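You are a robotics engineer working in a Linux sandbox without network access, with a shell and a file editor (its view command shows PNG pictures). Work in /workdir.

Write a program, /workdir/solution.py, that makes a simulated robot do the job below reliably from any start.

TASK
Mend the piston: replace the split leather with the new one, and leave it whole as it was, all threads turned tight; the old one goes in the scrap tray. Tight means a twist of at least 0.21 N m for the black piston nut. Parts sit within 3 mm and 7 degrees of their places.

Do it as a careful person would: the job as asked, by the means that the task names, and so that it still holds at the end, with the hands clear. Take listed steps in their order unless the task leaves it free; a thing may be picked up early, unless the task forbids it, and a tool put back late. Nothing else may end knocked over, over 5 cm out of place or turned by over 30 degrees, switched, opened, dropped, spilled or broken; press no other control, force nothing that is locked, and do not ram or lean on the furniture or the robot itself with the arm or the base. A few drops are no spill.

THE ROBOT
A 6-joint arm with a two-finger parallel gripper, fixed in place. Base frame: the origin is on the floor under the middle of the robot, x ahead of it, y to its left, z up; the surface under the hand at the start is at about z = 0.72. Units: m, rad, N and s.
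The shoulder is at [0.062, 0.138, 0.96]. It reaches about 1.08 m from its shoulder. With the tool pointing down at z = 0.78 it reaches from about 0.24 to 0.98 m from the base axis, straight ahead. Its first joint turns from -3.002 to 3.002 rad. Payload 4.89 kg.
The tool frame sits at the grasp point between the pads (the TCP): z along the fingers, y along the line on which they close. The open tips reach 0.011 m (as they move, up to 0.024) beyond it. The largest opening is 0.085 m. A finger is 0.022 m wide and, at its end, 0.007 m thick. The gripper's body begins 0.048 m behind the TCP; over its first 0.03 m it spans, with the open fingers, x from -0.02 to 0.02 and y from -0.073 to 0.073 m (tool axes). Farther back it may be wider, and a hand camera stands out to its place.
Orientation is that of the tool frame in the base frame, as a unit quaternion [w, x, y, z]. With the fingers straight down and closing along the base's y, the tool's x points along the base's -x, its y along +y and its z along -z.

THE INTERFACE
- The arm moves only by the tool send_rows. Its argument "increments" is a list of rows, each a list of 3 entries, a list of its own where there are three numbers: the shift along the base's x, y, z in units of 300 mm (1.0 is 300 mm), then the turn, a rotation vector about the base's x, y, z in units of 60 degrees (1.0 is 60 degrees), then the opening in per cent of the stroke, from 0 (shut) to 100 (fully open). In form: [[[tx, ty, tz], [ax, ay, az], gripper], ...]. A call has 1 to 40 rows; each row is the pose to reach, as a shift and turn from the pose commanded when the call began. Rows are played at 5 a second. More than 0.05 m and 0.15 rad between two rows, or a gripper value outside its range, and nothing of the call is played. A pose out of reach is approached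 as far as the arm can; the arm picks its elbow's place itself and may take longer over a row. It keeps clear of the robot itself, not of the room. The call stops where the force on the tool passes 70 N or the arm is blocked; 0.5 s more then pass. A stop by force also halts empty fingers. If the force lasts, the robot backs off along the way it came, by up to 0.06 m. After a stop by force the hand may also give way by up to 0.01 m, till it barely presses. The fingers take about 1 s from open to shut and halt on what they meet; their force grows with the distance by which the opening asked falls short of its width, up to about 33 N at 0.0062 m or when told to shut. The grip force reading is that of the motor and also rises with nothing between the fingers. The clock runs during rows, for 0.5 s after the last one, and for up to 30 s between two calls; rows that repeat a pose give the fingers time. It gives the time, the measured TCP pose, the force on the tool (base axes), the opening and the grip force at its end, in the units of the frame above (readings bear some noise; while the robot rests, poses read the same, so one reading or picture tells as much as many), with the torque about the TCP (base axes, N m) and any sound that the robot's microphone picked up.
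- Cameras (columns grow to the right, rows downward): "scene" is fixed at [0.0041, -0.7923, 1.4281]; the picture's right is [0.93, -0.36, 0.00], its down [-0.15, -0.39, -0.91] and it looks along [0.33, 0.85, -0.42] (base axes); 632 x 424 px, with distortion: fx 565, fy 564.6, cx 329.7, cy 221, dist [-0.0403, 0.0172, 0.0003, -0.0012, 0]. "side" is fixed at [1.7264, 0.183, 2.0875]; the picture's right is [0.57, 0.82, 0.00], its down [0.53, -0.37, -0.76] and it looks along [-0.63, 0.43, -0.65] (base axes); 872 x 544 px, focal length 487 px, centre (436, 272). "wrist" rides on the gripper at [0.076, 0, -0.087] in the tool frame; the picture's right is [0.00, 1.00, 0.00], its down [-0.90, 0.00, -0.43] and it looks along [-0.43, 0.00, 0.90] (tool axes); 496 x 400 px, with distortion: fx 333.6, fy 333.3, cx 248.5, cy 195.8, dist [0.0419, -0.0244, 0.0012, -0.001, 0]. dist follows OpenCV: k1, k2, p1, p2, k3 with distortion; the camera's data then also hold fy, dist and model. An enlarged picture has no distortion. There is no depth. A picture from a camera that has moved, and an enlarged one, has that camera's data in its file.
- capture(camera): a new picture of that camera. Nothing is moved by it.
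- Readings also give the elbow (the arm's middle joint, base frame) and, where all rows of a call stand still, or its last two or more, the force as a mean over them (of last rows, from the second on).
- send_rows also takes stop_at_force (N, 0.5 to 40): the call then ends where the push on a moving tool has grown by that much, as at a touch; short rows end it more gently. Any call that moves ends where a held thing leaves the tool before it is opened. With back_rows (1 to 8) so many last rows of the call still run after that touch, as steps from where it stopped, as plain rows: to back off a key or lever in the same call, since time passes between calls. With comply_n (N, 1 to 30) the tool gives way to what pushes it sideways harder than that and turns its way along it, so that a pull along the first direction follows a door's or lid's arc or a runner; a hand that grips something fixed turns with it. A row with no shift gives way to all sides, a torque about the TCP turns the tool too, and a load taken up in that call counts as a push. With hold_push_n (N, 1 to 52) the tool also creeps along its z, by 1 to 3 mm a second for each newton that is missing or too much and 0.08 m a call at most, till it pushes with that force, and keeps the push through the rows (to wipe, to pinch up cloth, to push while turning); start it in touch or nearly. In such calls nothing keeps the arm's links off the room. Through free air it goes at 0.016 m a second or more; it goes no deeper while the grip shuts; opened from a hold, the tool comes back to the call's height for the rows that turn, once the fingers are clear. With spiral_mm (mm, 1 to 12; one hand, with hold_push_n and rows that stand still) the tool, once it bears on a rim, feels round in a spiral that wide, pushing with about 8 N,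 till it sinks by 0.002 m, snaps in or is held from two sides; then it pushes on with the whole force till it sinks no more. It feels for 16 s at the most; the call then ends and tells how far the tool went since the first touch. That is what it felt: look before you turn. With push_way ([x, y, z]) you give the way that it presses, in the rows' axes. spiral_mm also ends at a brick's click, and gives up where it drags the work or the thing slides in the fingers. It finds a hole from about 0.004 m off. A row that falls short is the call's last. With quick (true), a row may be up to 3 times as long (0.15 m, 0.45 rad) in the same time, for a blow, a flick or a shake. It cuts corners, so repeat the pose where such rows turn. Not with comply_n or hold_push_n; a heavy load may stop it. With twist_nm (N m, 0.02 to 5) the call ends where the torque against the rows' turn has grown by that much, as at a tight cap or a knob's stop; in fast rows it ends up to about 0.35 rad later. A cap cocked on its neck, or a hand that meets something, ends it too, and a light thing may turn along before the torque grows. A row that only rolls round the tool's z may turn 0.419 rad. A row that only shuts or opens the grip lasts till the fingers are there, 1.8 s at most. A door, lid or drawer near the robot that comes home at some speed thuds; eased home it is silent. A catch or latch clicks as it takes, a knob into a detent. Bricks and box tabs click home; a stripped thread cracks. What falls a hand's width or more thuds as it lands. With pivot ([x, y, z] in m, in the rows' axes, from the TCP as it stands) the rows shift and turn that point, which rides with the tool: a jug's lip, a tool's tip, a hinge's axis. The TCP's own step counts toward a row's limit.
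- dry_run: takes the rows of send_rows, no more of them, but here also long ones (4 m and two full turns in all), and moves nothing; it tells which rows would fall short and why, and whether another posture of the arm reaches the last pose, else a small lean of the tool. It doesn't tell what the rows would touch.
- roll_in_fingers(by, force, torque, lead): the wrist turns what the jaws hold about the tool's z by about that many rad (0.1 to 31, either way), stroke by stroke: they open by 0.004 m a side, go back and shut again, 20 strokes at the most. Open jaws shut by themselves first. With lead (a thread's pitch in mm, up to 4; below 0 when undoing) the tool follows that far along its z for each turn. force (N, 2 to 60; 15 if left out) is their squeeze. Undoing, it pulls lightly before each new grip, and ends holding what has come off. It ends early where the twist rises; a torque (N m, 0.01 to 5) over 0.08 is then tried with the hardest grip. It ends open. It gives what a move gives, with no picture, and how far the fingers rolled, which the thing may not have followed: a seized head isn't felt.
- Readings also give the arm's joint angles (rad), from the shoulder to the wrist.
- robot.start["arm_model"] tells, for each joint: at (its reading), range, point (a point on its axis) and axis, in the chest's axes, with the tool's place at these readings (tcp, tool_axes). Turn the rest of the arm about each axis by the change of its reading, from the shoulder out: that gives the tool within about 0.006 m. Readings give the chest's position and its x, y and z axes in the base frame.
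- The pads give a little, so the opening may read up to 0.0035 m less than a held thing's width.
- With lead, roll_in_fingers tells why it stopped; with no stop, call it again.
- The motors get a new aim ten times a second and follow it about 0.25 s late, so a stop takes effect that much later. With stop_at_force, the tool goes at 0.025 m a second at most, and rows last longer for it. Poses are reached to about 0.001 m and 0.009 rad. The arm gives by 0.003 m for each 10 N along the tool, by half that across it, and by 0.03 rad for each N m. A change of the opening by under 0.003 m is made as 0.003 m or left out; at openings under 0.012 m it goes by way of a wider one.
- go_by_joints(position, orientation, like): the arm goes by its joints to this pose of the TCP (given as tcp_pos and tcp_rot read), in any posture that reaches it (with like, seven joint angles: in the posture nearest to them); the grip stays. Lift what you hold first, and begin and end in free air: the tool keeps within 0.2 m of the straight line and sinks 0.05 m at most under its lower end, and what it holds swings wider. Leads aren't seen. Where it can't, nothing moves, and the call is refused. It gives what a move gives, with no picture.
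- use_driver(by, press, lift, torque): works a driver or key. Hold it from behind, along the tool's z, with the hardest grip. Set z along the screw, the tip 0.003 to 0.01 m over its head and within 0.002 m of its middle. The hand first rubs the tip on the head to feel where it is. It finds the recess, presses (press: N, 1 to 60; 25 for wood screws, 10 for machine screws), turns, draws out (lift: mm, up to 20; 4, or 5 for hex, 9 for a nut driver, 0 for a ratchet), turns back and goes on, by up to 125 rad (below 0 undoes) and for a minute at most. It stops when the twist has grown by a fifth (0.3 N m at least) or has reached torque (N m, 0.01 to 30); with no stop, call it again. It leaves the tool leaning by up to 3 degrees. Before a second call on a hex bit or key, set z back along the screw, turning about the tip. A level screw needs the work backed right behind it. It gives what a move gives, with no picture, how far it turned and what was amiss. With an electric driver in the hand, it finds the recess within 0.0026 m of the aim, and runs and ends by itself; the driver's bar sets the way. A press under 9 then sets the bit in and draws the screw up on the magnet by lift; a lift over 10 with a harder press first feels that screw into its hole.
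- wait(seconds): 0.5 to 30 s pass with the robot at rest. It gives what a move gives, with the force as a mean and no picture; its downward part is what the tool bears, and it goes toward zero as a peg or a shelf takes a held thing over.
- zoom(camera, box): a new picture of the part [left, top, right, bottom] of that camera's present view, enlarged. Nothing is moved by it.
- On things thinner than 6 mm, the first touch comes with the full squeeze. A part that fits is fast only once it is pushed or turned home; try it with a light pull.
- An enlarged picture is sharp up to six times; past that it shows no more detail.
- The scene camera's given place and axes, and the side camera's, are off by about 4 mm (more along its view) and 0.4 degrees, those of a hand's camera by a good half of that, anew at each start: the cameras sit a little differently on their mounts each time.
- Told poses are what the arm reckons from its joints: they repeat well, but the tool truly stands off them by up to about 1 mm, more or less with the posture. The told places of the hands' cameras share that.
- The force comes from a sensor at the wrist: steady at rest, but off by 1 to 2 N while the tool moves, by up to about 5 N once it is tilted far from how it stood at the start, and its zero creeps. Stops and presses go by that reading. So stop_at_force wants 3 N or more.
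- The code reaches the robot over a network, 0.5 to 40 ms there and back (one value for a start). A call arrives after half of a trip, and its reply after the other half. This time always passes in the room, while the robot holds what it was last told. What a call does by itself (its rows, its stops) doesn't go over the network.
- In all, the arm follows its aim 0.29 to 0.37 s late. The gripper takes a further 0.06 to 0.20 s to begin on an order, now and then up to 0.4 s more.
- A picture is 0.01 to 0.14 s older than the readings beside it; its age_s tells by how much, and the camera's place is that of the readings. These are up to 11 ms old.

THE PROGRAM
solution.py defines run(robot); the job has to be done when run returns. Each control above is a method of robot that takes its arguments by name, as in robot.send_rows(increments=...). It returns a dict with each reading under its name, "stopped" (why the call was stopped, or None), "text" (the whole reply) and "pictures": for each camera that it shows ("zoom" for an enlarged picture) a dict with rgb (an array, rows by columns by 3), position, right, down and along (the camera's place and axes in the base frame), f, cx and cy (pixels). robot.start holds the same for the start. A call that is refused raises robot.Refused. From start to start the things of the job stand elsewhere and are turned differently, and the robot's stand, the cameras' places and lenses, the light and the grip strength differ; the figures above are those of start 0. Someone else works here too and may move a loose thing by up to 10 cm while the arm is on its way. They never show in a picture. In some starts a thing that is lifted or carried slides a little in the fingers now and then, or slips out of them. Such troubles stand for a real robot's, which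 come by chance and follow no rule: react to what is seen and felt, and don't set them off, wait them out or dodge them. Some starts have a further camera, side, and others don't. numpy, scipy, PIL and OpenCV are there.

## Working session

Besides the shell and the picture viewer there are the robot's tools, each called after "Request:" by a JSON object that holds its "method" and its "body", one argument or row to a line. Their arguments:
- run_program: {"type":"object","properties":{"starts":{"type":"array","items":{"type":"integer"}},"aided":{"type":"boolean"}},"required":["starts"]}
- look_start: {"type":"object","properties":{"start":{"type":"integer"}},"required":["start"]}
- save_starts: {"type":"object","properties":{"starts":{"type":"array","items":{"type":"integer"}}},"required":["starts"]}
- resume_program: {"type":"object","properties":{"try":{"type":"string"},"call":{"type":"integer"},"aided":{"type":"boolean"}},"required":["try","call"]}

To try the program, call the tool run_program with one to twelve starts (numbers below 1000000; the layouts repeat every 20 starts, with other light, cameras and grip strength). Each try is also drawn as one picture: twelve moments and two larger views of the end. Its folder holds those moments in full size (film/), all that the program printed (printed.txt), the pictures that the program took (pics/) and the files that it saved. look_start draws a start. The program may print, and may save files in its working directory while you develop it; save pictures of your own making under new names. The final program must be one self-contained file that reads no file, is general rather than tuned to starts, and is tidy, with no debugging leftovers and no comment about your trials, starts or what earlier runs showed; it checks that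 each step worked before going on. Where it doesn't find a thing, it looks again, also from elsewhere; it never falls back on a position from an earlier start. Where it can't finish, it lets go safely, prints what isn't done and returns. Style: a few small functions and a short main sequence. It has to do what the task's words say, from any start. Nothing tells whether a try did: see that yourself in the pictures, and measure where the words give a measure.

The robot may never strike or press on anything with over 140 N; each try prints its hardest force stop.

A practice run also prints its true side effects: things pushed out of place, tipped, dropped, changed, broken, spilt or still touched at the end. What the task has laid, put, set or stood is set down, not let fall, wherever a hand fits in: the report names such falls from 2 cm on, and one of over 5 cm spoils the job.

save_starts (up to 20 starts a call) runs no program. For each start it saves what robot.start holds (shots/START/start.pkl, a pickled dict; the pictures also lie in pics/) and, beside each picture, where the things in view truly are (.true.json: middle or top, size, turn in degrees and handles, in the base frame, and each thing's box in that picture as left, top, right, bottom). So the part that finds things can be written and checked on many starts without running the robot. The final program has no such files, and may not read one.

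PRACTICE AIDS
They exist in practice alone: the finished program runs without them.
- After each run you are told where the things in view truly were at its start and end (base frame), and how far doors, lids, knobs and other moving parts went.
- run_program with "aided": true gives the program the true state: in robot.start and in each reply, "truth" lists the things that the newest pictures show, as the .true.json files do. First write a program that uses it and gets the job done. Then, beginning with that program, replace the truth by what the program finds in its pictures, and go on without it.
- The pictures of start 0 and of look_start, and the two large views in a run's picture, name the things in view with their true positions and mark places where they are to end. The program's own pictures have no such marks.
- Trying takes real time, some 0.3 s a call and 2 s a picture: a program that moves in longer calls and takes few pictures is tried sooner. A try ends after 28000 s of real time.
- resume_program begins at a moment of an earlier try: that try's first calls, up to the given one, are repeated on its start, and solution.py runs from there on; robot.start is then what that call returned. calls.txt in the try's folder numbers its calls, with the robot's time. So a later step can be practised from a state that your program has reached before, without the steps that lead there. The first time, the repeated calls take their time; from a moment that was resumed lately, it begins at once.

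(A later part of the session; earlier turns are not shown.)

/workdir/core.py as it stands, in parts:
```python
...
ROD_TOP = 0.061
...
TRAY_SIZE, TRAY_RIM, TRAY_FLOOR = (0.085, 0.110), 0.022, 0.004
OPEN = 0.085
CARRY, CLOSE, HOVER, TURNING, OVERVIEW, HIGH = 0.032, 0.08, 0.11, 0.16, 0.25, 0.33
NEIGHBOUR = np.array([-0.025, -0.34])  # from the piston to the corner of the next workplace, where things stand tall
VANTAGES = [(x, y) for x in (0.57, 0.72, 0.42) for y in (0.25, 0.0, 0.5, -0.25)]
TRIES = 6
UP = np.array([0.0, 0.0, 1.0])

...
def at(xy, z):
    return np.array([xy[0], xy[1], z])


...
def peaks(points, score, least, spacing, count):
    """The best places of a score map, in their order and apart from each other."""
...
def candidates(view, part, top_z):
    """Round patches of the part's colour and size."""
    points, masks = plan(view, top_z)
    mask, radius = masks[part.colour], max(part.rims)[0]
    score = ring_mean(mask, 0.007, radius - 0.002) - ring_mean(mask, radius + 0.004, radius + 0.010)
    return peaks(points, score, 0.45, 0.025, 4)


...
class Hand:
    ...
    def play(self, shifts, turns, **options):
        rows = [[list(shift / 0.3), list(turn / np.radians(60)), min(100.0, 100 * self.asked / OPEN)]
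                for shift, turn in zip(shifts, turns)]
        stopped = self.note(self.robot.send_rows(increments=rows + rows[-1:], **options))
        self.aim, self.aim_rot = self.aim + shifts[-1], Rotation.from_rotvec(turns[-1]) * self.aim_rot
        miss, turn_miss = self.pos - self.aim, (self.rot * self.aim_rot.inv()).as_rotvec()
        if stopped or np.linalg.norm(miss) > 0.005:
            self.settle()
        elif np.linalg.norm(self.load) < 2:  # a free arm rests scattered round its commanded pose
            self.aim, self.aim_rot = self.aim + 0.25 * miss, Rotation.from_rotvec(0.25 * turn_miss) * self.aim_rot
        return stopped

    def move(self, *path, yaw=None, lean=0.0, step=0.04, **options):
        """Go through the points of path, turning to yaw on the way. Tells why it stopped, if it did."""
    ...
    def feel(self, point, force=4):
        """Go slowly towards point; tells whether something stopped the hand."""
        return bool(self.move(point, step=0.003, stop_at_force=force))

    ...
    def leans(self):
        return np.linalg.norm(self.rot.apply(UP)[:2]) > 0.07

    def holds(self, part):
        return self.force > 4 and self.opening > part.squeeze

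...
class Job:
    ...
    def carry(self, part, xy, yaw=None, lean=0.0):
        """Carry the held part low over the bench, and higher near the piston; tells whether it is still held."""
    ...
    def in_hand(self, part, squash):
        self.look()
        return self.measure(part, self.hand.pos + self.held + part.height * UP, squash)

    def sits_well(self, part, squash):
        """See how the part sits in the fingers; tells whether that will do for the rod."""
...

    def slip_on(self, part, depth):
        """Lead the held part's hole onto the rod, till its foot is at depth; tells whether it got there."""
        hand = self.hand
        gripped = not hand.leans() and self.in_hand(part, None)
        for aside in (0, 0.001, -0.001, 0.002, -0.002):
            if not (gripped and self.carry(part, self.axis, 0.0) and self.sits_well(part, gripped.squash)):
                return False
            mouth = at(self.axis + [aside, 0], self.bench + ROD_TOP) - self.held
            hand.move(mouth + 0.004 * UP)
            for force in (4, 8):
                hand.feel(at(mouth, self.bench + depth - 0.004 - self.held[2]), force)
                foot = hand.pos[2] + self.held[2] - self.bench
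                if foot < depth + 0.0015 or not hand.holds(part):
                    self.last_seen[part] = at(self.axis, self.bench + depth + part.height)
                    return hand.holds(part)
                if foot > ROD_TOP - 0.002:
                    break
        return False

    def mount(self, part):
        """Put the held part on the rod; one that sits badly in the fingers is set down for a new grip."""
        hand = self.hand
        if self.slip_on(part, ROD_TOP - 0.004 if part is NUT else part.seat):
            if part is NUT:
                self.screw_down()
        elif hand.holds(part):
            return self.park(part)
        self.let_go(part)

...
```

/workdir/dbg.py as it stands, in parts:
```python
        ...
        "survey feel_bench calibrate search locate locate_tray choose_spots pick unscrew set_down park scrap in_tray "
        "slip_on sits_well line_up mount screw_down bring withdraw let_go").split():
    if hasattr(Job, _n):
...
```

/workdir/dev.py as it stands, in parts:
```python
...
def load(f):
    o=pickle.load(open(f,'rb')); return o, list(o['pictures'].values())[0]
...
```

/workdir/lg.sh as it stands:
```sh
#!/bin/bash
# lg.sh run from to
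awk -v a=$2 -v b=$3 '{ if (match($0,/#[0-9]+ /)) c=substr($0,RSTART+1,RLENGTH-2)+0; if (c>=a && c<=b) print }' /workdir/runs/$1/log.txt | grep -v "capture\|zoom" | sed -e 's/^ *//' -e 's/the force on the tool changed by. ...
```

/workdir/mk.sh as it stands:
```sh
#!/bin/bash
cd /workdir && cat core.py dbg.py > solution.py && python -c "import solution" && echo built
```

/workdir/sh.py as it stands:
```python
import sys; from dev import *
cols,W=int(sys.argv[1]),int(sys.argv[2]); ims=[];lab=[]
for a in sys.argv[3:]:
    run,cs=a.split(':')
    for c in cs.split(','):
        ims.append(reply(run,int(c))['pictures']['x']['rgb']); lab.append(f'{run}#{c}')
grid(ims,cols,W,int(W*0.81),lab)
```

```bash
cd /workdir && python - <<'E'
s=open('core.py').read()
a=s.index('    def slip_on(self'); b=s.index('    def mount(self')
s=s[:a]+'''    def probe(self, part, offsets):
        """Dab the held part on the rod's top at these offsets; tells whether its hole has found the rod."""
        hand = self.hand
        for offset in offsets:
            mouth = at(self.axis + offset, self.bench + ROD_TOP) - self.held
            hand.move(at(hand.aim, mouth[2] + 0.003), mouth + 0.003 * UP, step=0.003)
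            unloaded = hand.load[2]
            hand.move(mouth - 0.002 * UP, step=0.001)
            if hand.load[2] - unloaded < 1.5 or not hand.holds(part):
                return hand.holds(part)
        return False

    def slide_down(self, part, depth):
        """Lower the part along the rod; tells whether its foot got to depth."""
        hand, z = self.hand, self.bench + depth - self.held[2]
        for force in (4, 8):
            hand.feel(at(hand.aim, z - 0.003), force)
            if hand.pos[2] < z + 0.0015 or not hand.holds(part):
                self.last_seen[part] = at(self.axis, self.bench + depth + part.height)
                return hand.holds(part)
        return False

    def slip_on(self, part, depth):
        """Lead the held part onto the rod, till its foot is at depth; tells whether it got there."""
        gripped = not self.hand.leans() and self.in_hand(part, None)
        for offsets in PROBES:
            if not (gripped and self.carry(part, self.axis, 0.0) and self.sits_well(part, gripped.squash)):
                return False
            if self.probe(part, offsets) and self.slide_down(part, depth):
                return True
        return False

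'''+s[b:]
s=s.replace('''TRIES = 6
''','''PROBES = [[spread * np.sqrt(k) * np.array([1.4 * np.cos(2.4 * k + phase), np.sin(2.4 * k + phase)]) for k in range(8)]
          for spread, phase in ((0.0003, 0), (0.00045, 1), (0.0006, 2))]  # sunflower patterns round the rod's axis
TRIES = 6
''')
s=s.replace("np.linalg.norm(self.load) < 2:","np.linalg.norm(self.load) < 2.5:")
open('core.py','w').write(s)
E
sed -i 's/"slip_on sits_well/"slip_on probe slide_down sits_well/' dbg.py
awk '/mount piston nut/{f=1} f' runs/013_start1/log.txt | grep "send_rows\|>search\|<search\|<locate\|agree=0.[5-9]" | tail -n +14 | sed -e 's/lean=.*gf=[0-9.]*//' | cut -c1-200 | head -40; tail -3 runs/013_start1/calls.txt
```

```text
    #264 send_rows3  t=544 p=[0.6804, 0.3203, 0.8807] yaw=0.87  
    #265 send_rows8  t=547 p=[0.6805, 0.3204, 0.8807] yaw=0.00  
    #266 send_rows4  t=548 p=[0.68, 0.3202, 0.7998] yaw=0.00  
    >search piston nut detect [0.6802 0.3203] 
      #273 send_rows9  t=551 p=[0.6205, 0.3203, 1.0516] yaw=0.00  
      fit piston nut guess=[1.0884 0.487  0.7357] top=[1.1014 0.4914 0.7312] n=[ 2.7 -7.1] agree=0.58 sq=0.000 err(mm)=[555.  442.4  -3.2] truetilt=180
      #280 send_rows4  t=553 p=[0.5702, 0.2493, 1.0501] yaw=0.00  
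      fit piston nut guess=[0.5444 0.0574 0.7357] top=[0.5459 0.0539 0.7412] n=[-0.   0.5] agree=0.50 sq=-0.000 err(mm)=[-0.1  3.8  6.7] truetilt=180
      #287 send_rows5  t=555 p=[0.7194, 0.2507, 1.051] yaw=0.00  
      #294 send_rows9  t=558 p=[0.5697, 0.5, 1.0508] yaw=0.00  
      #301 send_rows9  t=561 p=[0.4203, 0.2501, 1.0506] yaw=0.00  
      #308 send_rows11  t=564 p=[0.7203, 0.4999, 1.0509] yaw=0.00  
      fit piston nut guess=[1.0561 0.4292 0.7357] top=[1.0543 0.4298 0.742 ] n=[11.   4.8] agree=0.67 sq=-0.000 err(mm)=[506.9 379.2   7.7] truetilt=180
    <search Pose([1.0543 0.4298 0.742 ] tilt 12.0)
    #311 send_rows16  t=566 p=[0.7635, 0.4905, 1.0507] yaw=0.00  out of reach, approached as far as the arm can: row 2 (row 2: joint 3 at its end (1 is at the shoulder); short by 0.03 m and 0.0 rad)
    >search piston nut detect [1.0543 0.4298] 
      #319 send_rows7  t=567 p=[0.7659, 0.4882, 1.0498] yaw=0.00  out of reach, approached as far as the arm can: row 1 (row 1: joint 3 at its end (1 is at the shoulder); short by 0.037 m and 0.0 rad)
      #326 send_rows3  t=569 p=[0.7205, 0.5004, 1.0509] yaw=0.00  
      fit piston nut guess=[1.0557 0.4286 0.7357] top=[1.0593 0.429  0.7376] n=[11.2  4.4] agree=0.58 sq=-0.000 err(mm)=[511.9 378.5   3.2] truetilt=180
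      #333 send_rows8  t=572 p=[0.7199, 0.2495, 1.0502] yaw=0.00  
      #340 send_rows9  t=574 p=[0.5696, 0.5002, 1.0508] yaw=0.00  
      #347 send_rows8  t=577 p=[0.5705, 0.25, 1.0508] yaw=0.00  
      #354 send_rows9  t=580 p=[0.7197, 0.0001, 1.051] yaw=0.00  
      #360 send_rows16  t=585 p=[0.42, 0.5006, 1.0504] yaw=0.00  
      #367 send_rows8  t=587 p=[0.42, 0.2497, 1.0509] yaw=0.00  
      #374 send_rows9  t=590 p=[0.5702, -0.0008, 1.0504] yaw=0.00  
      fit piston nut guess=[0.5431 0.0517 0.7357] top=[0.5456 0.0503 0.7412] n=[-3.2 -5.3] agree=0.57 sq=-0.000 err(mm)=[0.1 1.  6.7] truetilt=180
      #380 send_rows5  t=592 p=[0.4201, 0.0004, 1.051] yaw=0.00  
      #387 send_rows11  t=596 p=[0.7203, -0.2502, 1.0504] yaw=0.00  
      #393 send_rows5  t=598 p=[0.5701, -0.2499, 1.0507] yaw=0.00  
      #399 send_rows5  t=600 p=[0.4199, -0.2496, 1.051] yaw=0.00  
      fit piston nut guess=[0.5455 0.0503 0.7357] top=[0.5431 0.0467 0.7371] n=[-2.7  0.4] agree=0.50 sq=-0.000 err(mm)=[-2.6 -3.3  2.6] truetilt=180
  #405 send_rows2  t=602 p=[0.4201, -0.2497, 1.051] yaw=0.00  mean force: [0.53, 0.15, -0.06]
403 600.2 s zoom
404 600.3 s zoom
405 601.5 s send_rows
```

```bash
cd /workdir && sed -n 374,379p runs/013_start1/calls.txt | cut -c1-60;  awk '/#374 /{f=1} /#380 /{f=0} f' runs/013_start1/log.txt | cut -c1-150; python sh.py 3 530 013_start1:375,376,377,378,309,310
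```

```text
374 590.3 s send_rows
375 590.4 s capture
376 590.5 s zoom
377 590.5 s zoom
378 590.6 s zoom
379 590.6 s zoom
      #374 send_rows9  t=590 p=[0.5702, -0.0008, 1.0504] yaw=0.00 lean=[0.004 0.002] F=[-0.1, -0.1, 0.2] Mz=-0.01 op=0.0851 gf=0.1 
      #375 capture 
      #376 zoom [270, 60, 315, 104]
      fit piston nut guess=[0.5431 0.0517 0.7357] top=[0.5456 0.0503 0.7412] n=[-3.2 -5.3] agree=0.57 sq=-0.000 err(mm)=[0.1 1.  6.7] truetilt=180
      #377 zoom [274, 0, 322, 40]
      fit piston nut guess=[0.4771 0.0537 0.7357] top=[0.4794 0.0461 0.7321] n=[ 5.9 -1.4] agree=0.38 sq=-0.000 err(mm)=[-67.4  -3.8  -2.3] truetilt=1
      #378 zoom [250, 0, 298, 40]
      fit piston nut guess=[0.4771 0.0277 0.7357] top=[0.4805 0.024  0.7334] n=[-2.1  5.5] agree=0.34 sq=0.000 err(mm)=[-65.2 -26.7  -1.1] truetilt=18
      #379 zoom [114, 258, 148, 292]
      fit piston nut guess=[ 0.8191 -0.1723  0.7357] top=[ 0.8227 -0.1715  0.7327] n=[-2.4 -2. ] agree=0.35 sq=0.000 err(mm)=[ 277.  -221.2   -1.8] tr
```

View /tmp/m.png

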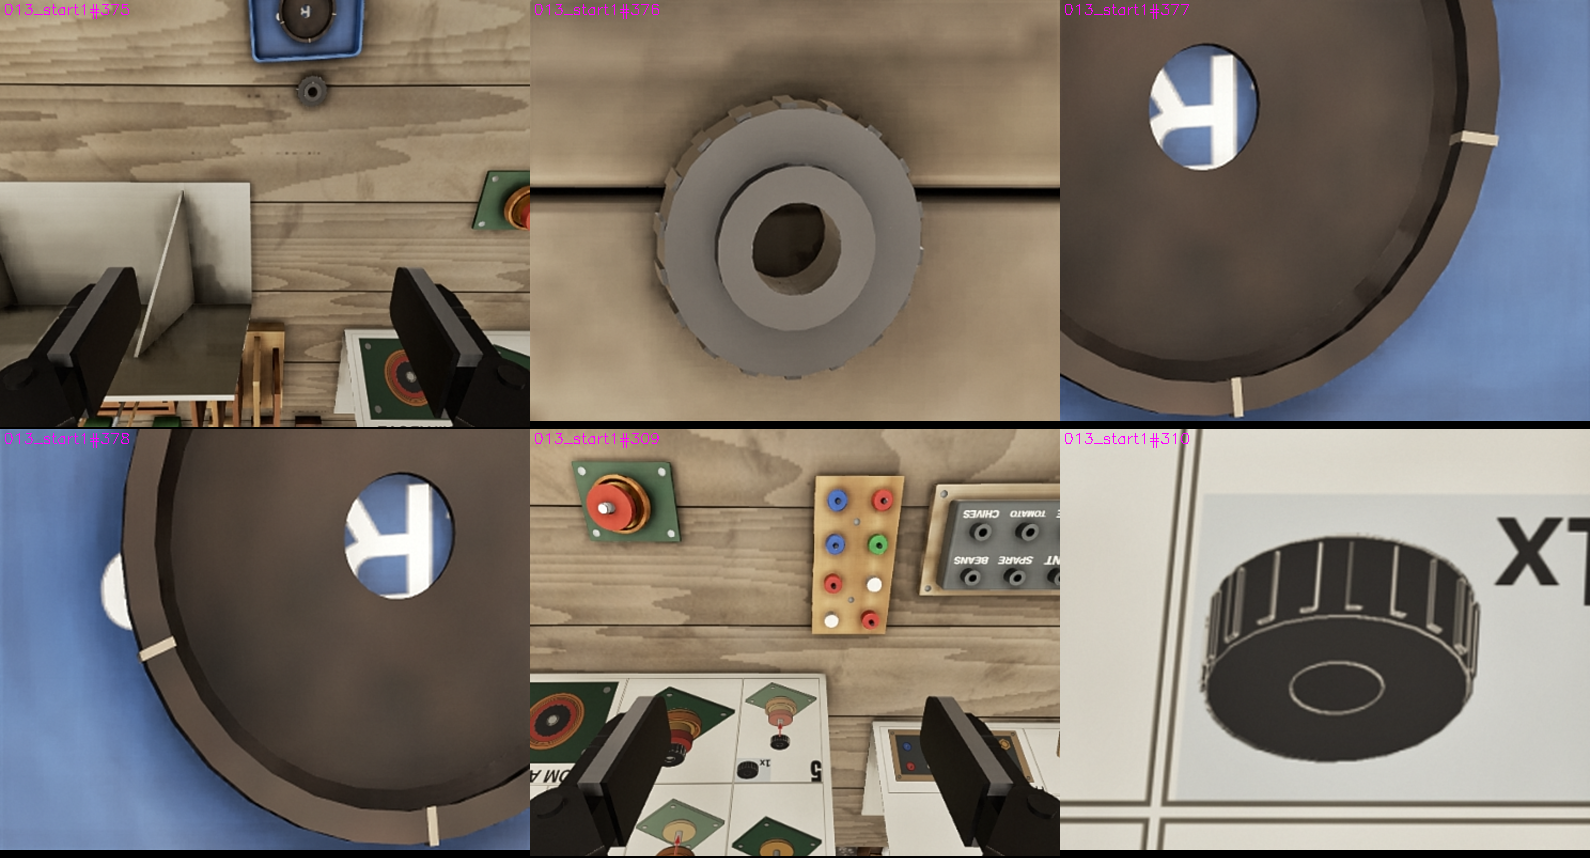

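```bash
cd /workdir && python - <<'E'
s=open('core.py').read()
s=s.replace("    return peaks(points, score, 0.45, 0.025, 4)","    return peaks(points, score * (np.linalg.norm(points[..., :2], axis=-1) < REACH), 0.45, 0.025, 4)")
s=s.replace("OPEN = 0.085\n","OPEN, REACH = 0.085, 0.95\n")
open('core.py','w').write(s)
E
./mk.sh
```

```text
built
```

Request:
{"method": "run_program", "body": {
  "starts": [20,21,22,23,24,25,26,27,28,29,30,31],
  "aided": true
}}

```text
start 20: the program ran to its end; ended at 659 s after 241 calls; force stops 0; side effects: none; picture: runs/018_start20/film.png
truly, at the start (base frame, m): new leather middle [0.612, 0.242, 0.726], turned 106.0 degrees; red valve disc middle [0.78, 0.37, 0.763], turned -90.0 degrees; black piston nut middle [0.78, 0.37, 0.775], turned -90.0 degrees; split leather middle [0.78, 0.37, 0.741], turned -90.0 degrees; scrap top [0.609, 0.011, 0.724], turned -94.0 degrees; scrap tray middle [0.609, 0.011, 0.731], turned -94.0 degrees
truly, at the end (base frame, m): new leather middle [0.781, 0.37, 0.741], turned 105.0 degrees; brass spreader middle [0.781, 0.37, 0.748], turned -80.0 degrees; red valve disc middle [0.781, 0.37, 0.763], turned -90.0 degrees; black piston nut middle [0.78, 0.37, 0.775], turned 50.0 degrees; split leather middle [0.606, 0.01, 0.73], turned -96.0 degrees; scrap top [0.609, 0.011, 0.724], turned -94.0 degrees; blue dripper middle [0.774, 0.592, 0.743], turned -90.0 degrees; blue dripper middle [0.818, 0.592, 0.743], turned -90.0 degrees; pump piston leaflet middle [1.079, 0.385, 0.853], turned -97.0 degrees; red dripper middle [0.862, 0.592, 0.743], turned -90.0 degrees; white stopper middle [0.906, 0.592, 0.739], turned -90.0 degrees; red dripper middle [0.774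, 0.638, 0.743], turned -90.0 degrees; green dripper middle [0.818, 0.638, 0.743], turned -90.0 degrees; white stopper middle [0.862, 0.638, 0.739], turned -90.0 degrees; red dripper middle [0.906, 0.638, 0.743], turned -90.0 degrees
The piston is mended and the split leather is in the scrap tray.
END t 658.6 calls 241 cpu 3.6

start 21: the program ran to its end; ended at 676 s after 257 calls; force stops 0; side effects: none; picture: runs/018_start21/film.png
truly, at the start (base frame, m): new leather middle [0.738, 0.199, 0.726], turned 83.0 degrees; brass spreader middle [0.68, 0.32, 0.748], turned -90.0 degrees; red valve disc middle [0.68, 0.32, 0.763], turned -90.0 degrees; black piston nut middle [0.68, 0.32, 0.775], turned -90.0 degrees; split leather middle [0.68, 0.32, 0.741], turned -90.0 degrees; scrap top [0.472, 0.039, 0.724], turned -88.0 degrees; blue dripper middle [0.674, 0.542, 0.743], turned -90.0 degrees; red dripper middle [0.674, 0.588, 0.743], turned -90.0 degrees; blue dripper middle [0.718, 0.542, 0.743], turned -90.0 degrees; green dripper middle [0.718, 0.588, 0.743], turned -90.0 degrees
truly, at the end (base frame, m): new leather middle [0.68, 0.32, 0.741], turned 82.0 degrees; brass spreader middle [0.68, 0.32, 0.748], turned -68.0 degrees; red valve disc middle [0.68, 0.32, 0.763], turned -90.0 degrees; black piston nut middle [0.68, 0.32, 0.775], turned 70.0 degrees; split leather middle [0.469, 0.041, 0.73], turned -89.0 degrees; scrap top [0.472, 0.039, 0.724], turned -88.0 degrees; blue dripper middle [0.674, 0.542, 0.743], turned -90.0 degrees; blue dripper middle [0.718, 0.542, 0.743], turned -90.0 degrees; red dripper middle [0.762, 0.542, 0.743], turned -90.0 degrees; pump piston leaflet middle [0.989, 0.33, 0.853], turned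 -90.0 degrees; white stopper middle [0.806, 0.542, 0.739], turned -90.0 degrees; red dripper middle [0.674, 0.588, 0.743], turned -90.0 degrees; green dripper middle [0.718, 0.588, 0.743], turned -90.0 degrees; white stopper middle [0.762, 0.588, 0.739], turned -90.0 degrees; red dripper middle [0.806, 0.588, 0.743], turned -90.0 degrees
The piston is mended and the split leather is in the scrap tray.
END t 675.8 calls 257 cpu 4.1

start 22: the program ran to its end; ended at 732 s after 294 calls; force stops 0; side effects: none; picture: runs/018_start22/film.png
truly, at the start (base frame, m): new leather middle [0.857, 0.261, 0.726], turned 11.0 degrees; brass spreader middle [0.78, 0.42, 0.748], turned -90.0 degrees; red valve disc middle [0.78, 0.42, 0.763], turned -90.0 degrees; black piston nut middle [0.78, 0.42, 0.775], turned -90.0 degrees; split leather middle [0.78, 0.42, 0.741], turned -90.0 degrees; scrap top [0.644, 0.074, 0.724], turned -64.0 degrees
truly, at the end (base frame, m): new leather middle [0.781, 0.42, 0.741], turned 12.0 degrees; brass spreader middle [0.781, 0.42, 0.748], turned -90.0 degrees; red valve disc middle [0.78, 0.42, 0.763], turned -100.0 degrees; black piston nut middle [0.78, 0.42, 0.775], turned 67.0 degrees; split leather middle [0.643, 0.075, 0.73], turned -80.0 degrees; scrap top [0.644, 0.074, 0.724], turned -64.0 degrees; blue dripper middle [0.774, 0.642, 0.743], turned -90.0 degrees; blue dripper middle [0.818, 0.642, 0.743], turned -90.0 degrees; red dripper middle [0.862, 0.642, 0.743], turned -90.0 degrees; pump piston leaflet middle [1.083, 0.463, 0.853], turned -82.0 degrees; white stopper middle [0.906, 0.642, 0.739], turned -90.0 degrees; red dripper middle [0.774, 0.688, 0.743], turned -90.0 degrees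; green dripper middle [0.818, 0.688, 0.743], turned -90.0 degrees; white stopper middle [0.862, 0.688, 0.739], turned -90.0 degrees; red dripper middle [0.906, 0.688, 0.743], turned -90.0 degrees
The piston is mended and the split leather is in the scrap tray.
END t 731.8 calls 294 cpu 4.3

start 23: the program ran to its end; ended at 707 s after 262 calls; force stops 0; side effects: none; picture: runs/018_start23/film.png
truly, at the start (base frame, m): new leather middle [0.709, 0.223, 0.726], turned 157.0 degrees; brass spreader middle [0.68, 0.37, 0.748], turned -90.0 degrees; red valve disc middle [0.68, 0.37, 0.763], turned -90.0 degrees; black piston nut middle [0.68, 0.37, 0.775], turned -90.0 degrees; split leather middle [0.68, 0.37, 0.741], turned -90.0 degrees; scrap top [0.537, 0.107, 0.724], turned -111.0 degrees; bee house leaflet middle [0.751, -0.18, 0.853], turned 90.0 degrees; scrap tray middle [0.537, 0.107, 0.731], turned -111.0 degrees
truly, at the end (base frame, m): new leather middle [0.68, 0.37, 0.741], turned 158.0 degrees; brass spreader middle [0.68, 0.37, 0.748], turned -89.0 degrees; red valve disc middle [0.679, 0.37, 0.763], turned -111.0 degrees; black piston nut middle [0.68, 0.37, 0.775], turned 71.0 degrees; split leather middle [0.536, 0.108, 0.73], turned -111.0 degrees; scrap top [0.537, 0.107, 0.724], turned -111.0 degrees; blue dripper middle [0.674, 0.592, 0.743], turned -90.0 degrees; blue dripper middle [0.718, 0.592, 0.743], turned -90.0 degrees; red dripper middle [0.762, 0.592, 0.743], turned -90.0 degrees; white stopper middle [0.806, 0.592, 0.739], turned -90.0 degrees; red dripper middle [0.674, 0.638, 0.743], turned -90.0 degrees; green dripper middle [0.718, 0.638, 0.743], turned -90.0 degrees; white stopper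 middle [0.762, 0.638, 0.739], turned -90.0 degrees; pump piston leaflet middle [1.033, 0.398, 0.853], turned -86.0 degrees; red dripper middle [0.806, 0.638, 0.743], turned -90.0 degrees; scrap tray middle [0.537, 0.107, 0.731], turned -111.0 degrees
The piston is mended and the split leather is in the scrap tray.
END t 707.3 calls 262 cpu 4.0

start 24: the program ran to its end; ended at 656 s after 251 calls; force stops 0; side effects: none; picture: runs/018_start24/film.png
truly, at the start (base frame, m): new leather middle [0.789, 0.253, 0.726], turned 129.0 degrees; brass spreader middle [0.68, 0.27, 0.748], turned -90.0 degrees; red valve disc middle [0.68, 0.27, 0.763], turned -90.0 degrees; black piston nut middle [0.68, 0.27, 0.775], turned -90.0 degrees; split leather middle [0.68, 0.27, 0.741], turned -90.0 degrees; scrap top [0.708, 0.042, 0.724], turned -123.0 degrees
truly, at the end (base frame, m): new leather middle [0.68, 0.27, 0.741], turned 130.0 degrees; brass spreader middle [0.681, 0.27, 0.748], turned -100.0 degrees; red valve disc middle [0.68, 0.27, 0.763], turned -90.0 degrees; black piston nut middle [0.68, 0.27, 0.775], turned 31.0 degrees; split leather middle [0.709, 0.043, 0.73], turned -118.0 degrees; scrap top [0.708, 0.042, 0.724], turned -123.0 degrees; blue dripper middle [0.674, 0.492, 0.743], turned -90.0 degrees; blue dripper middle [0.718, 0.492, 0.743], turned -90.0 degrees; red dripper middle [0.762, 0.492, 0.743], turned -90.0 degrees; pump piston leaflet middle [0.993, 0.302, 0.853], turned -80.0 degrees; scrap tray middle [0.708, 0.042, 0.731], turned -123.0 degrees; white stopper middle [0.806, 0.492, 0.739], turned -90.0 degrees; red dripper middle [0.674, 0.538, 0.743], turned -90.0 degrees; green dripper middle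 [0.718, 0.538, 0.743], turned -90.0 degrees; white stopper middle [0.762, 0.538, 0.739], turned -90.0 degrees; red dripper middle [0.806, 0.538, 0.743], turned -90.0 degrees
The piston is mended and the split leather is in the scrap tray.
END t 656.0 calls 251 cpu 3.8

start 25: the program ran to its end; ended at 666 s after 259 calls; force stops 0; side effects: none; picture: runs/018_start25/film.png
truly, at the start (base frame, m): new leather middle [0.698, 0.115, 0.726], turned 129.0 degrees; brass spreader middle [0.73, 0.27, 0.748], turned -90.0 degrees; red valve disc middle [0.73, 0.27, 0.763], turned -90.0 degrees; black piston nut middle [0.73, 0.27, 0.775], turned -90.0 degrees; split leather middle [0.73, 0.27, 0.741], turned -90.0 degrees; scrap top [0.586, -0.129, 0.724], turned -74.0 degrees
truly, at the end (base frame, m): new leather middle [0.731, 0.27, 0.741], turned 129.0 degrees; brass spreader middle [0.731, 0.27, 0.748], turned -90.0 degrees; red valve disc middle [0.731, 0.27, 0.763], turned -111.0 degrees; black piston nut middle [0.73, 0.27, 0.775], turned 5.0 degrees; split leather middle [0.584, -0.128, 0.73], turned -72.0 degrees; scrap top [0.586, -0.129, 0.724], turned -74.0 degrees; blue dripper middle [0.724, 0.492, 0.743], turned -90.0 degrees; pump piston leaflet middle [1.023, 0.298, 0.853], turned -87.0 degrees; blue dripper middle [0.768, 0.492, 0.743], turned -90.0 degrees; red dripper middle [0.812, 0.492, 0.743], turned -90.0 degrees; white stopper middle [0.856, 0.492, 0.739], turned -90.0 degrees; red dripper middle [0.724, 0.538, 0.743], turned -90.0 degrees; green dripper middle [0.768, 0.538, 0.743], turned -90.0 degrees; white stopper middle [0.812, 0.538, 0.739], turned -90.0 degrees; red dripper middle [0.856,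 0.538, 0.743], turned -90.0 degrees
The piston is mended and the split leather is in the scrap tray.
END t 665.9 calls 259 cpu 3.8

start 26: the program ran to its end; ended at 649 s after 241 calls; force stops 0; side effects: none; picture: runs/018_start26/film.png
truly, at the start (base frame, m): new leather middle [0.715, 0.172, 0.726], turned 47.0 degrees; brass spreader middle [0.73, 0.32, 0.748], turned -90.0 degrees; red valve disc middle [0.73, 0.32, 0.763], turned -90.0 degrees; black piston nut middle [0.73, 0.32, 0.775], turned -90.0 degrees; split leather middle [0.73, 0.32, 0.741], turned -90.0 degrees; scrap top [0.626, -0.057, 0.724], turned -102.0 degrees
truly, at the end (base frame, m): new leather middle [0.73, 0.32, 0.741], turned 47.0 degrees; brass spreader middle [0.73, 0.32, 0.748], turned -61.0 degrees; red valve disc middle [0.73, 0.32, 0.763], turned -90.0 degrees; black piston nut middle [0.73, 0.32, 0.775], turned 59.0 degrees; split leather middle [0.625, -0.057, 0.73], turned -103.0 degrees; scrap top [0.626, -0.057, 0.724], turned -102.0 degrees; pump piston leaflet middle [1.005, 0.36, 0.853], turned -91.0 degrees; blue dripper middle [0.724, 0.542, 0.743], turned -90.0 degrees; blue dripper middle [0.768, 0.542, 0.743], turned -90.0 degrees; red dripper middle [0.812, 0.542, 0.743], turned -90.0 degrees; white stopper middle [0.856, 0.542, 0.739], turned -90.0 degrees; red dripper middle [0.724, 0.588, 0.743], turned -90.0 degrees; green dripper middle [0.768, 0.588, 0.743], turned -90.0 degrees; white stopper middle [0.812, 0.588, 0.739], turned -90.0 degrees; red dripper middle [0.856, 0.588, 0.743], turned -90.0 degrees
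The piston is mended and the split leather is in the scrap tray.
END t 649.0 calls 241 cpu 3.6

start 27: the program ran to its end; ended at 681 s after 243 calls; force stops 0; side effects: none; picture: runs/018_start27/film.png
truly, at the start (base frame, m): new leather middle [0.733, 0.052, 0.726], turned -46.0 degrees; brass spreader middle [0.73, 0.22, 0.748], turned -90.0 degrees; red valve disc middle [0.73, 0.22, 0.763], turned -90.0 degrees; black piston nut middle [0.73, 0.22, 0.775], turned -90.0 degrees; split leather middle [0.73, 0.22, 0.741], turned -90.0 degrees; scrap top [0.618, -0.118, 0.724], turned -101.0 degrees; blue dripper middle [0.724, 0.442, 0.743], turned -90.0 degrees; red dripper middle [0.724, 0.488, 0.743], turned -90.0 degrees; blue dripper middle [0.768, 0.442, 0.743], turned -90.0 degrees; green dripper middle [0.768, 0.488, 0.743], turned -90.0 degrees; red dripper middle [0.812, 0.442, 0.743], turned -90.0 degrees; white stopper middle [0.812, 0.488, 0.739], turned -90.0 degrees; white stopper middle [0.856, 0.442, 0.739], turned -90.0 degrees; red dripper middle [0.856, 0.488, 0.743], turned -90.0 degrees
truly, at the end (base frame, m): new leather middle [0.73, 0.22, 0.741], turned -46.0 degrees; brass spreader middle [0.73, 0.221, 0.748], turned -90.0 degrees; red valve disc middle [0.729, 0.22, 0.763], turned -110.0 degrees; black piston nut middle [0.73, 0.22, 0.775], turned 41.0 degrees; split leather middle [0.617, -0.118, 0.73], turned -99.0 degrees; scrap top [0.618, -0.118, 0.724], turned -101.0 degrees; blue dripper middle [0.724, 0.442, 0.743], turned -90.0 degrees; blue dripper middle [0.768, 0.442, 0.743], turned -90.0 degrees; red dripper middle [0.812, 0.442, 0.743], turned -90.0 degrees; pump piston leaflet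 middle [1.049, 0.247, 0.853], turned -99.0 degrees; white stopper middle [0.856, 0.442, 0.739], turned -90.0 degrees; red dripper middle [0.724, 0.488, 0.743], turned -90.0 degrees; green dripper middle [0.768, 0.488, 0.743], turned -90.0 degrees; white stopper middle [0.812, 0.488, 0.739], turned -90.0 degrees; red dripper middle [0.856, 0.488, 0.743], turned -90.0 degrees
The piston is mended and the split leather is in the scrap tray.
END t 680.7 calls 243 cpu 4.2

start 28: the program ran to its end; ended at 680 s after 245 calls; force stops 0; side effects: none; picture: runs/018_start28/film.png
truly, at the start (base frame, m): new leather middle [0.665, 0.235, 0.726], turned -94.0 degrees; brass spreader middle [0.63, 0.32, 0.748], turned -90.0 degrees; red valve disc middle [0.63, 0.32, 0.763], turned -90.0 degrees; black piston nut middle [0.63, 0.32, 0.775], turned -90.0 degrees; split leather middle [0.63, 0.32, 0.741], turned -90.0 degrees; scrap top [0.526, 0.062, 0.724], turned -70.0 degrees; blue dripper middle [0.624, 0.542, 0.743], turned -90.0 degrees
truly, at the end (base frame, m): new leather middle [0.63, 0.32, 0.741], turned -45.0 degrees; brass spreader middle [0.631, 0.319, 0.748], turned -80.0 degrees; red valve disc middle [0.63, 0.32, 0.763], turned -111.0 degrees; black piston nut middle [0.63, 0.32, 0.775], turned 64.0 degrees; split leather middle [0.526, 0.063, 0.73], turned -68.0 degrees; scrap top [0.526, 0.062, 0.724], turned -70.0 degrees; pump piston leaflet middle [0.909, 0.282, 0.853], turned -89.0 degrees; blue dripper middle [0.624, 0.542, 0.743], turned -90.0 degrees; blue dripper middle [0.668, 0.542, 0.743], turned -90.0 degrees; red dripper middle [0.712, 0.542, 0.743], turned -90.0 degrees; white stopper middle [0.756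, 0.542, 0.739], turned -90.0 degrees; red dripper middle [0.624, 0.588, 0.743], turned -90.0 degrees; green dripper middle [0.668, 0.588, 0.743], turned -90.0 degrees; white stopper middle [0.712, 0.588, 0.739], turned -90.0 degrees; red dripper middle [0.756, 0.588, 0.743], turned -90.0 degrees; scrap tray middle [0.526, 0.062, 0.731], turned -70.0 degrees
The piston is mended and the split leather is in the scrap tray.
END t 679.9 calls 245 cpu 3.9

start 29: the program ran to its end; ended at 639 s after 245 calls; force stops 0; side effects: none; picture: runs/018_start29/film.png
truly, at the start (base frame, m): new leather middle [0.711, 0.284, 0.726], turned -75.0 degrees; brass spreader middle [0.83, 0.32, 0.748], turned -90.0 degrees; red valve disc middle [0.83, 0.32, 0.763], turned -90.0 degrees; black piston nut middle [0.83, 0.32, 0.775], turned -90.0 degrees; split leather middle [0.83, 0.32, 0.741], turned -90.0 degrees; scrap top [0.678, 0.086, 0.724], turned -73.0 degrees
truly, at the end (base frame, m): new leather middle [0.83, 0.32, 0.741], turned -75.0 degrees; brass spreader middle [0.83, 0.32, 0.748], turned -134.0 degrees; red valve disc middle [0.831, 0.32, 0.763], turned -110.0 degrees; black piston nut middle [0.83, 0.32, 0.775], turned 77.0 degrees; split leather middle [0.678, 0.086, 0.73], turned -73.0 degrees; scrap top [0.678, 0.086, 0.724], turned -73.0 degrees; blue dripper middle [0.824, 0.542, 0.743], turned -90.0 degrees; blue dripper middle [0.868, 0.542, 0.743], turned -90.0 degrees; red dripper middle [0.912, 0.542, 0.743], turned -90.0 degrees; pump piston leaflet middle [1.134, 0.376, 0.853], turned -86.0 degrees; white stopper middle [0.956, 0.542, 0.739], turned -90.0 degrees; red dripper middle [0.824, 0.588, 0.743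], turned -90.0 degrees; green dripper middle [0.868, 0.588, 0.743], turned -90.0 degrees; white stopper middle [0.912, 0.588, 0.739], turned -90.0 degrees; red dripper middle [0.956, 0.588, 0.743], turned -90.0 degrees; scrap tray middle [0.678, 0.086, 0.731], turned -73.0 degrees
The piston is mended and the split leather is in the scrap tray.
END t 639.2 calls 245 cpu 3.8

start 30: the program ran to its end; ended at 690 s after 258 calls; force stops 0; side effects: none; picture: runs/018_start30/film.png
truly, at the start (base frame, m): new leather middle [0.761, 0.097, 0.726], turned -167.0 degrees; brass spreader middle [0.68, 0.37, 0.748], turned -90.0 degrees; red valve disc middle [0.68, 0.37, 0.763], turned -90.0 degrees; black piston nut middle [0.68, 0.37, 0.775], turned -90.0 degrees; split leather middle [0.68, 0.37, 0.741], turned -90.0 degrees; scrap top [0.519, 0.045, 0.724], turned -85.0 degrees; scrap tray middle [0.519, 0.045, 0.731], turned -85.0 degrees; bee house leaflet middle [0.751, -0.18, 0.853], turned 90.0 degrees; short wall middle [0.965, 0.01, 0.771], turned -180.0 degrees; long wall middle [0.965, -0.018, 0.771], turned -180.0 degrees; wire guard middle [0.965, 0.038, 0.771], turned -180.0 degrees; short wall middle [0.965, 0.066, 0.771], turned -180.0 degrees; short wall middle [0.965, -0.046, 0.771], turned -180.0 degrees
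truly, at the end (base frame, m): new leather middle [0.68, 0.37, 0.741], turned -165.0 degrees; brass spreader middle [0.681, 0.37, 0.748], turned -90.0 degrees; red valve disc middle [0.68, 0.37, 0.763], turned -111.0 degrees; black piston nut middle [0.68, 0.37, 0.775], turned 68.0 degrees; split leather middle [0.518, 0.045, 0.73], turned -87.0 degrees; scrap top [0.519, 0.045, 0.724], turned -85.0 degrees; blue dripper middle [0.674, 0.592, 0.743], turned -90.0 degrees; blue dripper middle [0.718, 0.592, 0.743], turned -90.0 degrees; red dripper middle [0.762, 0.592, 0.743], turned -90.0 degrees; white stopper middle [0.806, 0.592, 0.739], turned -90.0 degrees; red dripper middle [0.674, 0.638, 0.743], turned -90.0 degrees; green dripper middle [0.718, 0.638, 0.743], turned -90.0 degrees; pump piston leaflet middle [1.019, 0.413, 0.853], turned -82.0 degrees; white stopper middle [0.762, 0.638, 0.739], turned -90.0 degrees; red dripper middle [0.806, 0.638, 0.743], turned -90.0 degrees
The piston is mended and the split leather is in the scrap tray.
END t 689.7 calls 258 cpu 4.1

start 31: the program ran to its end; ended at 690 s after 274 calls; force stops 0; side effects: none; picture: runs/018_start31/film.png
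truly, at the start (base frame, m): new leather middle [0.86, 0.076, 0.726], turned 105.0 degrees; brass spreader middle [0.78, 0.32, 0.748], turned -90.0 degrees; red valve disc middle [0.78, 0.32, 0.763], turned -90.0 degrees; black piston nut middle [0.78, 0.32, 0.775], turned -90.0 degrees; split leather middle [0.78, 0.32, 0.741], turned -90.0 degrees; scrap top [0.581, 0.065, 0.724], turned -75.0 degrees; scrap tray middle [0.581, 0.065, 0.731], turned -75.0 degrees
truly, at the end (base frame, m): new leather middle [0.78, 0.32, 0.741], turned 105.0 degrees; brass spreader middle [0.78, 0.32, 0.748], turned -90.0 degrees; red valve disc middle [0.78, 0.32, 0.763], turned -119.0 degrees; black piston nut middle [0.78, 0.32, 0.775], turned 70.0 degrees; split leather middle [0.579, 0.064, 0.73], turned -76.0 degrees; scrap top [0.581, 0.065, 0.724], turned -75.0 degrees; blue dripper middle [0.774, 0.542, 0.743], turned -90.0 degrees; blue dripper middle [0.818, 0.542, 0.743], turned -90.0 degrees; red dripper middle [0.862, 0.542, 0.743], turned -90.0 degrees; white stopper middle [0.906, 0.542, 0.739], turned -90.0 degrees; red dripper middle [0.774, 0.588, 0.743], turned -90.0 degrees; pump piston leaflet middle [1.114, 0.328, 0.853], turned -89.0 degrees; green dripper middle [0.818, 0.588, 0.743], turned -90.0 degrees; white stopper middle [0.862, 0.588, 0.739], turned -90.0 degrees; red dripper middle [0.906, 0.588, 0.743], turned -90.0 degrees
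The piston is mended and the split leather is in the scrap tray.
END t 690.4 calls 274 cpu 3.8
```

```bash
cd /workdir && cp core.py core_v2.py && python dig.py 018 8 | cut -c1-210; for d in runs/018_start*; do awk '/>probe/{n=substr($3,1,4); if($2=="spreader")n="spr"; c=0} /send_rows/{c++} /<probe/{printf "%s:%d ", n, c/2} END{print ""}' $d/log.txt; done
```

```text
== 018_start20 holds nsvp OK | END t 658.6 calls 241 cpu 3.6
== 018_start21 holds nsvp OK | END t 675.8 calls 257 cpu 4.1
    #158 line_up spreader d=[-1.  8. -7.] agree=0.38 sq=0.000 err(mm)=[-69.3  -7.1  -7.1] truetilt=0
    #158 <pick False bring spreader mount seated
    #165 locate spreader d=[-4.  9. -3.] agree=0.35 sq=0.000 err(mm)=[-71.2  -6.2  -2.4] truetilt=0
    #235 HOLD piston nut 0.009569 d=[-1.  -0.1  1.2] n=[1.9 0.4] agree=0.86 sq=0.010 err(mm)=[-1.6 -0.6  1.1] truetilt=1
== 018_start22 holds nsvp OK | END t 731.8 calls 294 cpu 4.3
    #125 scrap split leather: send_rows17  t=359 p=[0.6538, 0.1022, 0.7742] yaw=0.41  op=0.0496 gf=0.1 stopped in row 15: the held thing left the tool; the commanded pose is now the measured one
    #133 locate split leather d=[-4.  5.  1.] agree=0.29 sq=0.000 err(mm)=[-38.1 -84.    0.8] truetilt=0
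    #171 <slip_on False bring new leather mount seate
== 018_start23 holds nsvp OK | END t 707.3 calls 262 cpu 4.0
    #137 <slip_on False bring new leather mount seate
== 018_start24 holds nsvp OK | END t 656.0 calls 251 cpu 3.8
    #158 line_up spreader d=[-2. -3.  1.] agree=0.40 sq=-0.000 err(mm)=[-75.8 -27.9   0.5] truetilt=0
    #158 <pick False bring spreader mount seated
    #163 locate spreader d=[-2.  6.  7.] agree=0.38 sq=-0.000 err(mm)=[-95.6 -25.3   6.7] truetilt=0
== 018_start25 holds nsvp OK | END t 665.9 calls 259 cpu 3.8
    #221 slip_on piston nut 0.05699999: send_rows6  t=454 p=[0.6113, 0.2707, 0.7791] yaw=-0.00  op=0.0199 gf=0.0 stopped in row 6: the held thing left the tool; the commanded pose is now the measured one
    #222 <slip_on False bring piston nut mount <lambd
== 018_start26 holds nsvp OK | END t 649.0 calls 241 cpu 3.6
== 018_start27 holds nsvp OK | END t 680.7 calls 243 cpu 4.2
== 018_start28 holds nsvp OK | END t 679.9 calls 245 cpu 3.9
== 018_start29 holds nsvp OK | END t 639.2 calls 245 cpu 3.8
== 018_start30 holds nsvp OK | END t 689.7 calls 258 cpu 4.1
    #135 <slip_on False bring new leather mount seate
    #146 locate new leather d=[ 9. -4. -1.] agree=1.00 sq=0.000 err(mm)=[ 0.6  0.7 -0.5] truetilt=0
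== 018_start31 holds nnsvp OK | END t 690.4 calls 274 cpu 3.8
    #137 <slip_on False bring new leather mount seate
    #166 <slide_down False bring new leather mount seate
    #170 HOLD new leather 0.05777 d=[ 0.1  0.  -3.2] n=[ 0.3 -0.1] agree=0.89 sq=0.058 err(mm)=[ 0.9 -0.1  0.9] truetilt=1
leat:1 spr:1 disc:1 nut:1 
leat:1 spr:1 disc:1 nut:2 
leat:1 spr:1 disc:1 nut:1 
leat:1 spr:1 disc:1 nut:1 
leat:1 spr:1 disc:1 nut:1 
leat:1 spr:1 disc:1 nut:1 
leat:1 spr:1 disc:1 nut:1 
leat:1 spr:1 disc:1 nut:1 
leat:1 spr:1 disc:1 nut:1 
leat:1 spr:1 disc:1 nut:1 
leat:1 spr:1 disc:1 nut:1 
leat:1 leat:1 spr:1 disc:1 nut:2 
```

```bash
cd /workdir && ./lg.sh 018_start31 152 178 190; echo; ./lg.sh 018_start22 121 128 190; echo;  ./lg.sh 018_start25 218 226 190
```

```text
#152 r2  t=386 p=[0.592, 0.3212, 0.7621] yaw=0.01 lean=[-0.004  0.002] F=[0.0, -0.3, -0.2] Mz=0.0 op=0.068 gf=0.1 
#153 r8 f5 t=388 p=[0.5928, 0.3209, 0.742] yaw=0.01 lean=[-0.004  0.002] F=[-0.2, 0.1, -0.2] Mz=0.0 op=0.068 gf=0.1 
#154 r4  t=390 p=[0.5928, 0.3209, 0.7424] yaw=0.01 lean=[-0.004  0.002] F=[0.0, 0.0, 1.0] Mz=0.0 op=0.0512 gf=7.8 
<pick True
>mount new leather 
>slip_on new leather 0.015 
fit new leather guess=[0.5928 0.3209 0.7327] top=[0.5925 0.3211 0.7327] n=[0. 0.] agree=0.89 sq=0.058 err(mm)=[0.5 0.1 0.7] truetilt=0
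#157 r6  t=392 p=[0.5925, 0.321, 0.7745] yaw=0.01 lean=[-0.002  0.002] F=[-0.5, -1.0, -0.4] Mz=-0.01 op=0.0512 gf=8.0 
#158 r10  t=394 p=[0.7807, 0.3199, 0.8111] yaw=-0.01 lean=[-0.    -0.004] F=[-0.2, -0.5, -0.5] Mz=0.0 op=0.0512 gf=8.2 
>sits_well new leather 0.05777321098853454 
fit new leather guess=[0.7807 0.3199 0.8014] top=[0.7805 0.3199 0.8016] n=[0.2 0.5] agree=0.90 sq=0.058 err(mm)=[ 0.5 -0.2  0.6] truetilt=0
<sits_well True
>probe new leather [array([0., 0.]), array([-0.0003,  0.0002]), array([ 0.0001, -0.0004]), array([0.0004, 0.0004]), array([-0.0008, -0.0001]), array([ 0.0008, -0.0004]), array([-0.0003,  0.0
#161 r3  t=396 p=[0.7805, 0.3202, 0.8066] yaw=-0.01 lean=[ 0.002 -0.004] F=[0.2, -0.4, 0.3] Mz=0.01 op=0.0512 gf=7.9 
#162 r7  t=398 p=[0.7811, 0.32, 0.8014] yaw=-0.01 lean=[ 0.002 -0.004] F=[-0.8, 0.0, 0.6] Mz=0.01 op=0.0512 gf=7.9 
<probe True
>slide_down new leather 0.015 
#163 r17 f4 t=401 p=[0.7808, 0.32, 0.7628] yaw=-0.01 lean=[ 0.002 -0.004] F=[-0.2, -0.6, 1.0] Mz=0.01 op=0.0512 gf=8.5 st 15: FORCE
#164 wait0 {'seconds': 0.5} t=402 p=[0.7808, 0.32, 0.7628] yaw=-0.01 lean=[ 0.002 -0.004] F=[0.1, -0.5, 0.6] Mz=0.01 op=0.0512 gf=8.3 
#165 r4 f8 t=404 p=[0.7809, 0.3198, 0.762] yaw=-0.01 lean=[ 0.002 -0.004] F=[-0.5, -0.2, -0.1] Mz=-0.02 op=0.0508 gf=9.5 st 3: FORCE
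#166 wait0 {'seconds': 0.5} t=405 p=[0.781, 0.3199, 0.7623] yaw=-0.01 lean=[ 0.004 -0.004] F=[-0.3, -0.2, 0.0] Mz=0.0 op=0.0508 gf=9.2 
<slide_down False
#167 r8  t=407 p=[0.7808, 0.32, 0.8119] yaw=-0.01 lean=[ 0.002 -0.004] F=[-0.3, -0.3, -0.4] Mz=-0.01 op=0.0508 gf=9.5 
#168 r2  t=408 p=[0.7809, 0.3199, 0.8118] yaw=-0.00 lean=[-0.006  0.002] F=[-0.3, -0.7, -0.4] Mz=-0.01 op=0.0508 gf=9.5 
>sits_well new leather 0.05777321098853454 
fit new leather guess=[0.7808 0.3199 0.8021] top=[0.7809 0.3199 0.7989] n=[ 0.3 -0.1] agree=0.89 sq=0.058 err(mm)=[ 0.9 -0.1  0.9] truetilt=1
<sits_well True
>probe new leather [array([0., 0.]), array([-0.0006, -0.0001]), array([ 0.0008, -0.0003]), array([-0.0004,  0.0007]), array([-0.0005, -0.0008]), array([0.0013, 0.0004]), array([-0.0015,  0.0
#171 r2  t=409 p=[0.7811, 0.32, 0.8095] yaw=-0.00 lean=[-0.006  0.   ] F=[-0.6, -0.3, -0.8] Mz=-0.01 op=0.0508 gf=9.4 
#172 r6  t=411 p=[0.7813, 0.32, 0.8041] yaw=-0.00 lean=[-0.006  0.   ] F=[-0.3, 0.1, 0.4] Mz=0.0 op=0.0508 gf=9.2 
<probe True
>slide_down new leather 0.015 
#173 r17 f4 t=415 p=[0.7808, 0.3205, 0.7601] yaw=-0.00 lean=[-0.006  0.   ] F=[-0.6, -0.1, 0.5] Mz=0.01 op=0.0508 gf=9.4 st 17: FORCE
#174 wait0 {'seconds': 0.5} t=416 p=[0.7808, 0.3204, 0.7601] yaw=-0.00 lean=[-0.006  0.   ] F=[-0.4, -0.1, 0.5] Mz=0.01 op=0.0508 gf=9.9 
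<slide_down True
<slip_on True
>let_go new leather 
#175 r4  t=418 p=[0.7808, 0.3204, 0.76] yaw=-0.00 lean=[-0.006  0.002] F=[-0.2, -0.3, 0.2] Mz=0.01 op=0.0688 gf=0.0 
#176 r5  t=419 p=[0.7809, 0.3207, 0.8312] yaw=-0.00 lean=[-0.006  0.002] F=[0.0, 0.1, -0.4] Mz=-0.01 op=0.0688 gf=0.0 
>locate new leather 
#177 r2  t=420 p=[0.7808, 0.3196, 0.8006] yaw=-0.00 lean=[0.002 0.002] F=[-0.8, -0.2, 0.3] Mz=0.0 op=0.0853 gf=0.0 

#121 r2  t=349 p=[0.78, 0.4205, 0.7766] yaw=0.00 lean=[0. 0.] F=[0.2, 0.1, 0.2] Mz=0.0 op=0.0683 gf=0.1 
#122 r8 f5 t=351 p=[0.78, 0.4205, 0.756] yaw=0.00 lean=[0. 0.] F=[0.2, 0.1, 0.4] Mz=0.0 op=0.0683 gf=0.0 
#123 r4  t=353 p=[0.7803, 0.4204, 0.757] yaw=0.00 lean=[0.002 0.   ] F=[0.2, -0.2, 2.9] Mz=0.0 op=0.052 gf=13.8 
<pick True
>scrap split leather 
#124 r8  t=356 p=[0.7806, 0.4202, 0.8108] yaw=0.00 lean=[0. 0.] F=[0.1, -0.1, -0.8] Mz=-0.01 op=0.052 gf=13.8 
#125 r17  t=359 p=[0.6538, 0.1022, 0.7742] yaw=0.41 lean=[ 0.004 -0.001] F=[0.3, 0.4, -0.3] Mz=0.01 op=0.0496 gf=0.1 st 15: the held thing left the tool
#126 wait0 {'seconds': 0.5} t=360 p=[0.6537, 0.1022, 0.7742] yaw=0.42 lean=[ 0.003 -0.004] F=[0.2, 0.6, -0.4] Mz=0.0 op=0.0496 gf=0.0 
>let_go split leather 
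#127 r4  t=362 p=[0.6537, 0.1022, 0.7742] yaw=0.42 lean=[ 0.003 -0.004] F=[0.3, 0.6, -0.3] Mz=0.0 op=0.0683 gf=0.3 
#128 r4  t=364 p=[0.6537, 0.1023, 0.8306] yaw=0.42 lean=[ 0.003 -0.004] F=[0.2, 0.2, -0.3] Mz=0.0 op=0.0683 gf=0.0 
>locate split leather 

#218 r4  t=452 p=[0.6117, 0.2708, 0.7469] yaw=-0.00 lean=[-0.002  0.   ] F=[-0.3, 0.2, 3.6] Mz=0.01 op=0.0308 gf=36.4 
<pick True
>mount piston nut 
>slip_on piston nut 0.056999999999999995 
fit piston nut guess=[0.6117 0.2708 0.7354] top=[0.6116 0.2711 0.7354] n=[ 0. -0.] agree=0.85 sq=0.000 err(mm)=[ 0.6  0.1 -0.1] truetilt=0
#221 r6  t=454 p=[0.6113, 0.2707, 0.7791] yaw=-0.00 lean=[-0.002  0.   ] F=[-0.1, 0.2, -0.1] Mz=0.0 op=0.0199 gf=0.0 st 6: the held thing left the tool
#222 wait0 {'seconds': 0.5} t=455 p=[0.6113, 0.2707, 0.779] yaw=-0.00 lean=[-0.002  0.   ] F=[0.0, 0.2, 0.2] Mz=-0.01 op=0.0227 gf=0.1 
<slip_on False
>let_go piston nut 
#223 r4  t=457 p=[0.6113, 0.2707, 0.7791] yaw=-0.00 lean=[-0.002  0.   ] F=[0.0, 0.6, -0.2] Mz=0.0 op=0.0428 gf=0.0 
#224 r4  t=458 p=[0.6112, 0.2709, 0.8303] yaw=-0.00 lean=[-0.002  0.   ] F=[0.4, 0.1, 0.5] Mz=0.0 op=0.0428 gf=0.0 
>locate piston nut 
#225 r2  t=460 p=[0.6113, 0.2709, 0.8303] yaw=-0.00 lean=[-0.002  0.   ] F=[0.3, -0.3, 0.4] Mz=0.0 op=0.0851 gf=0.1 
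```

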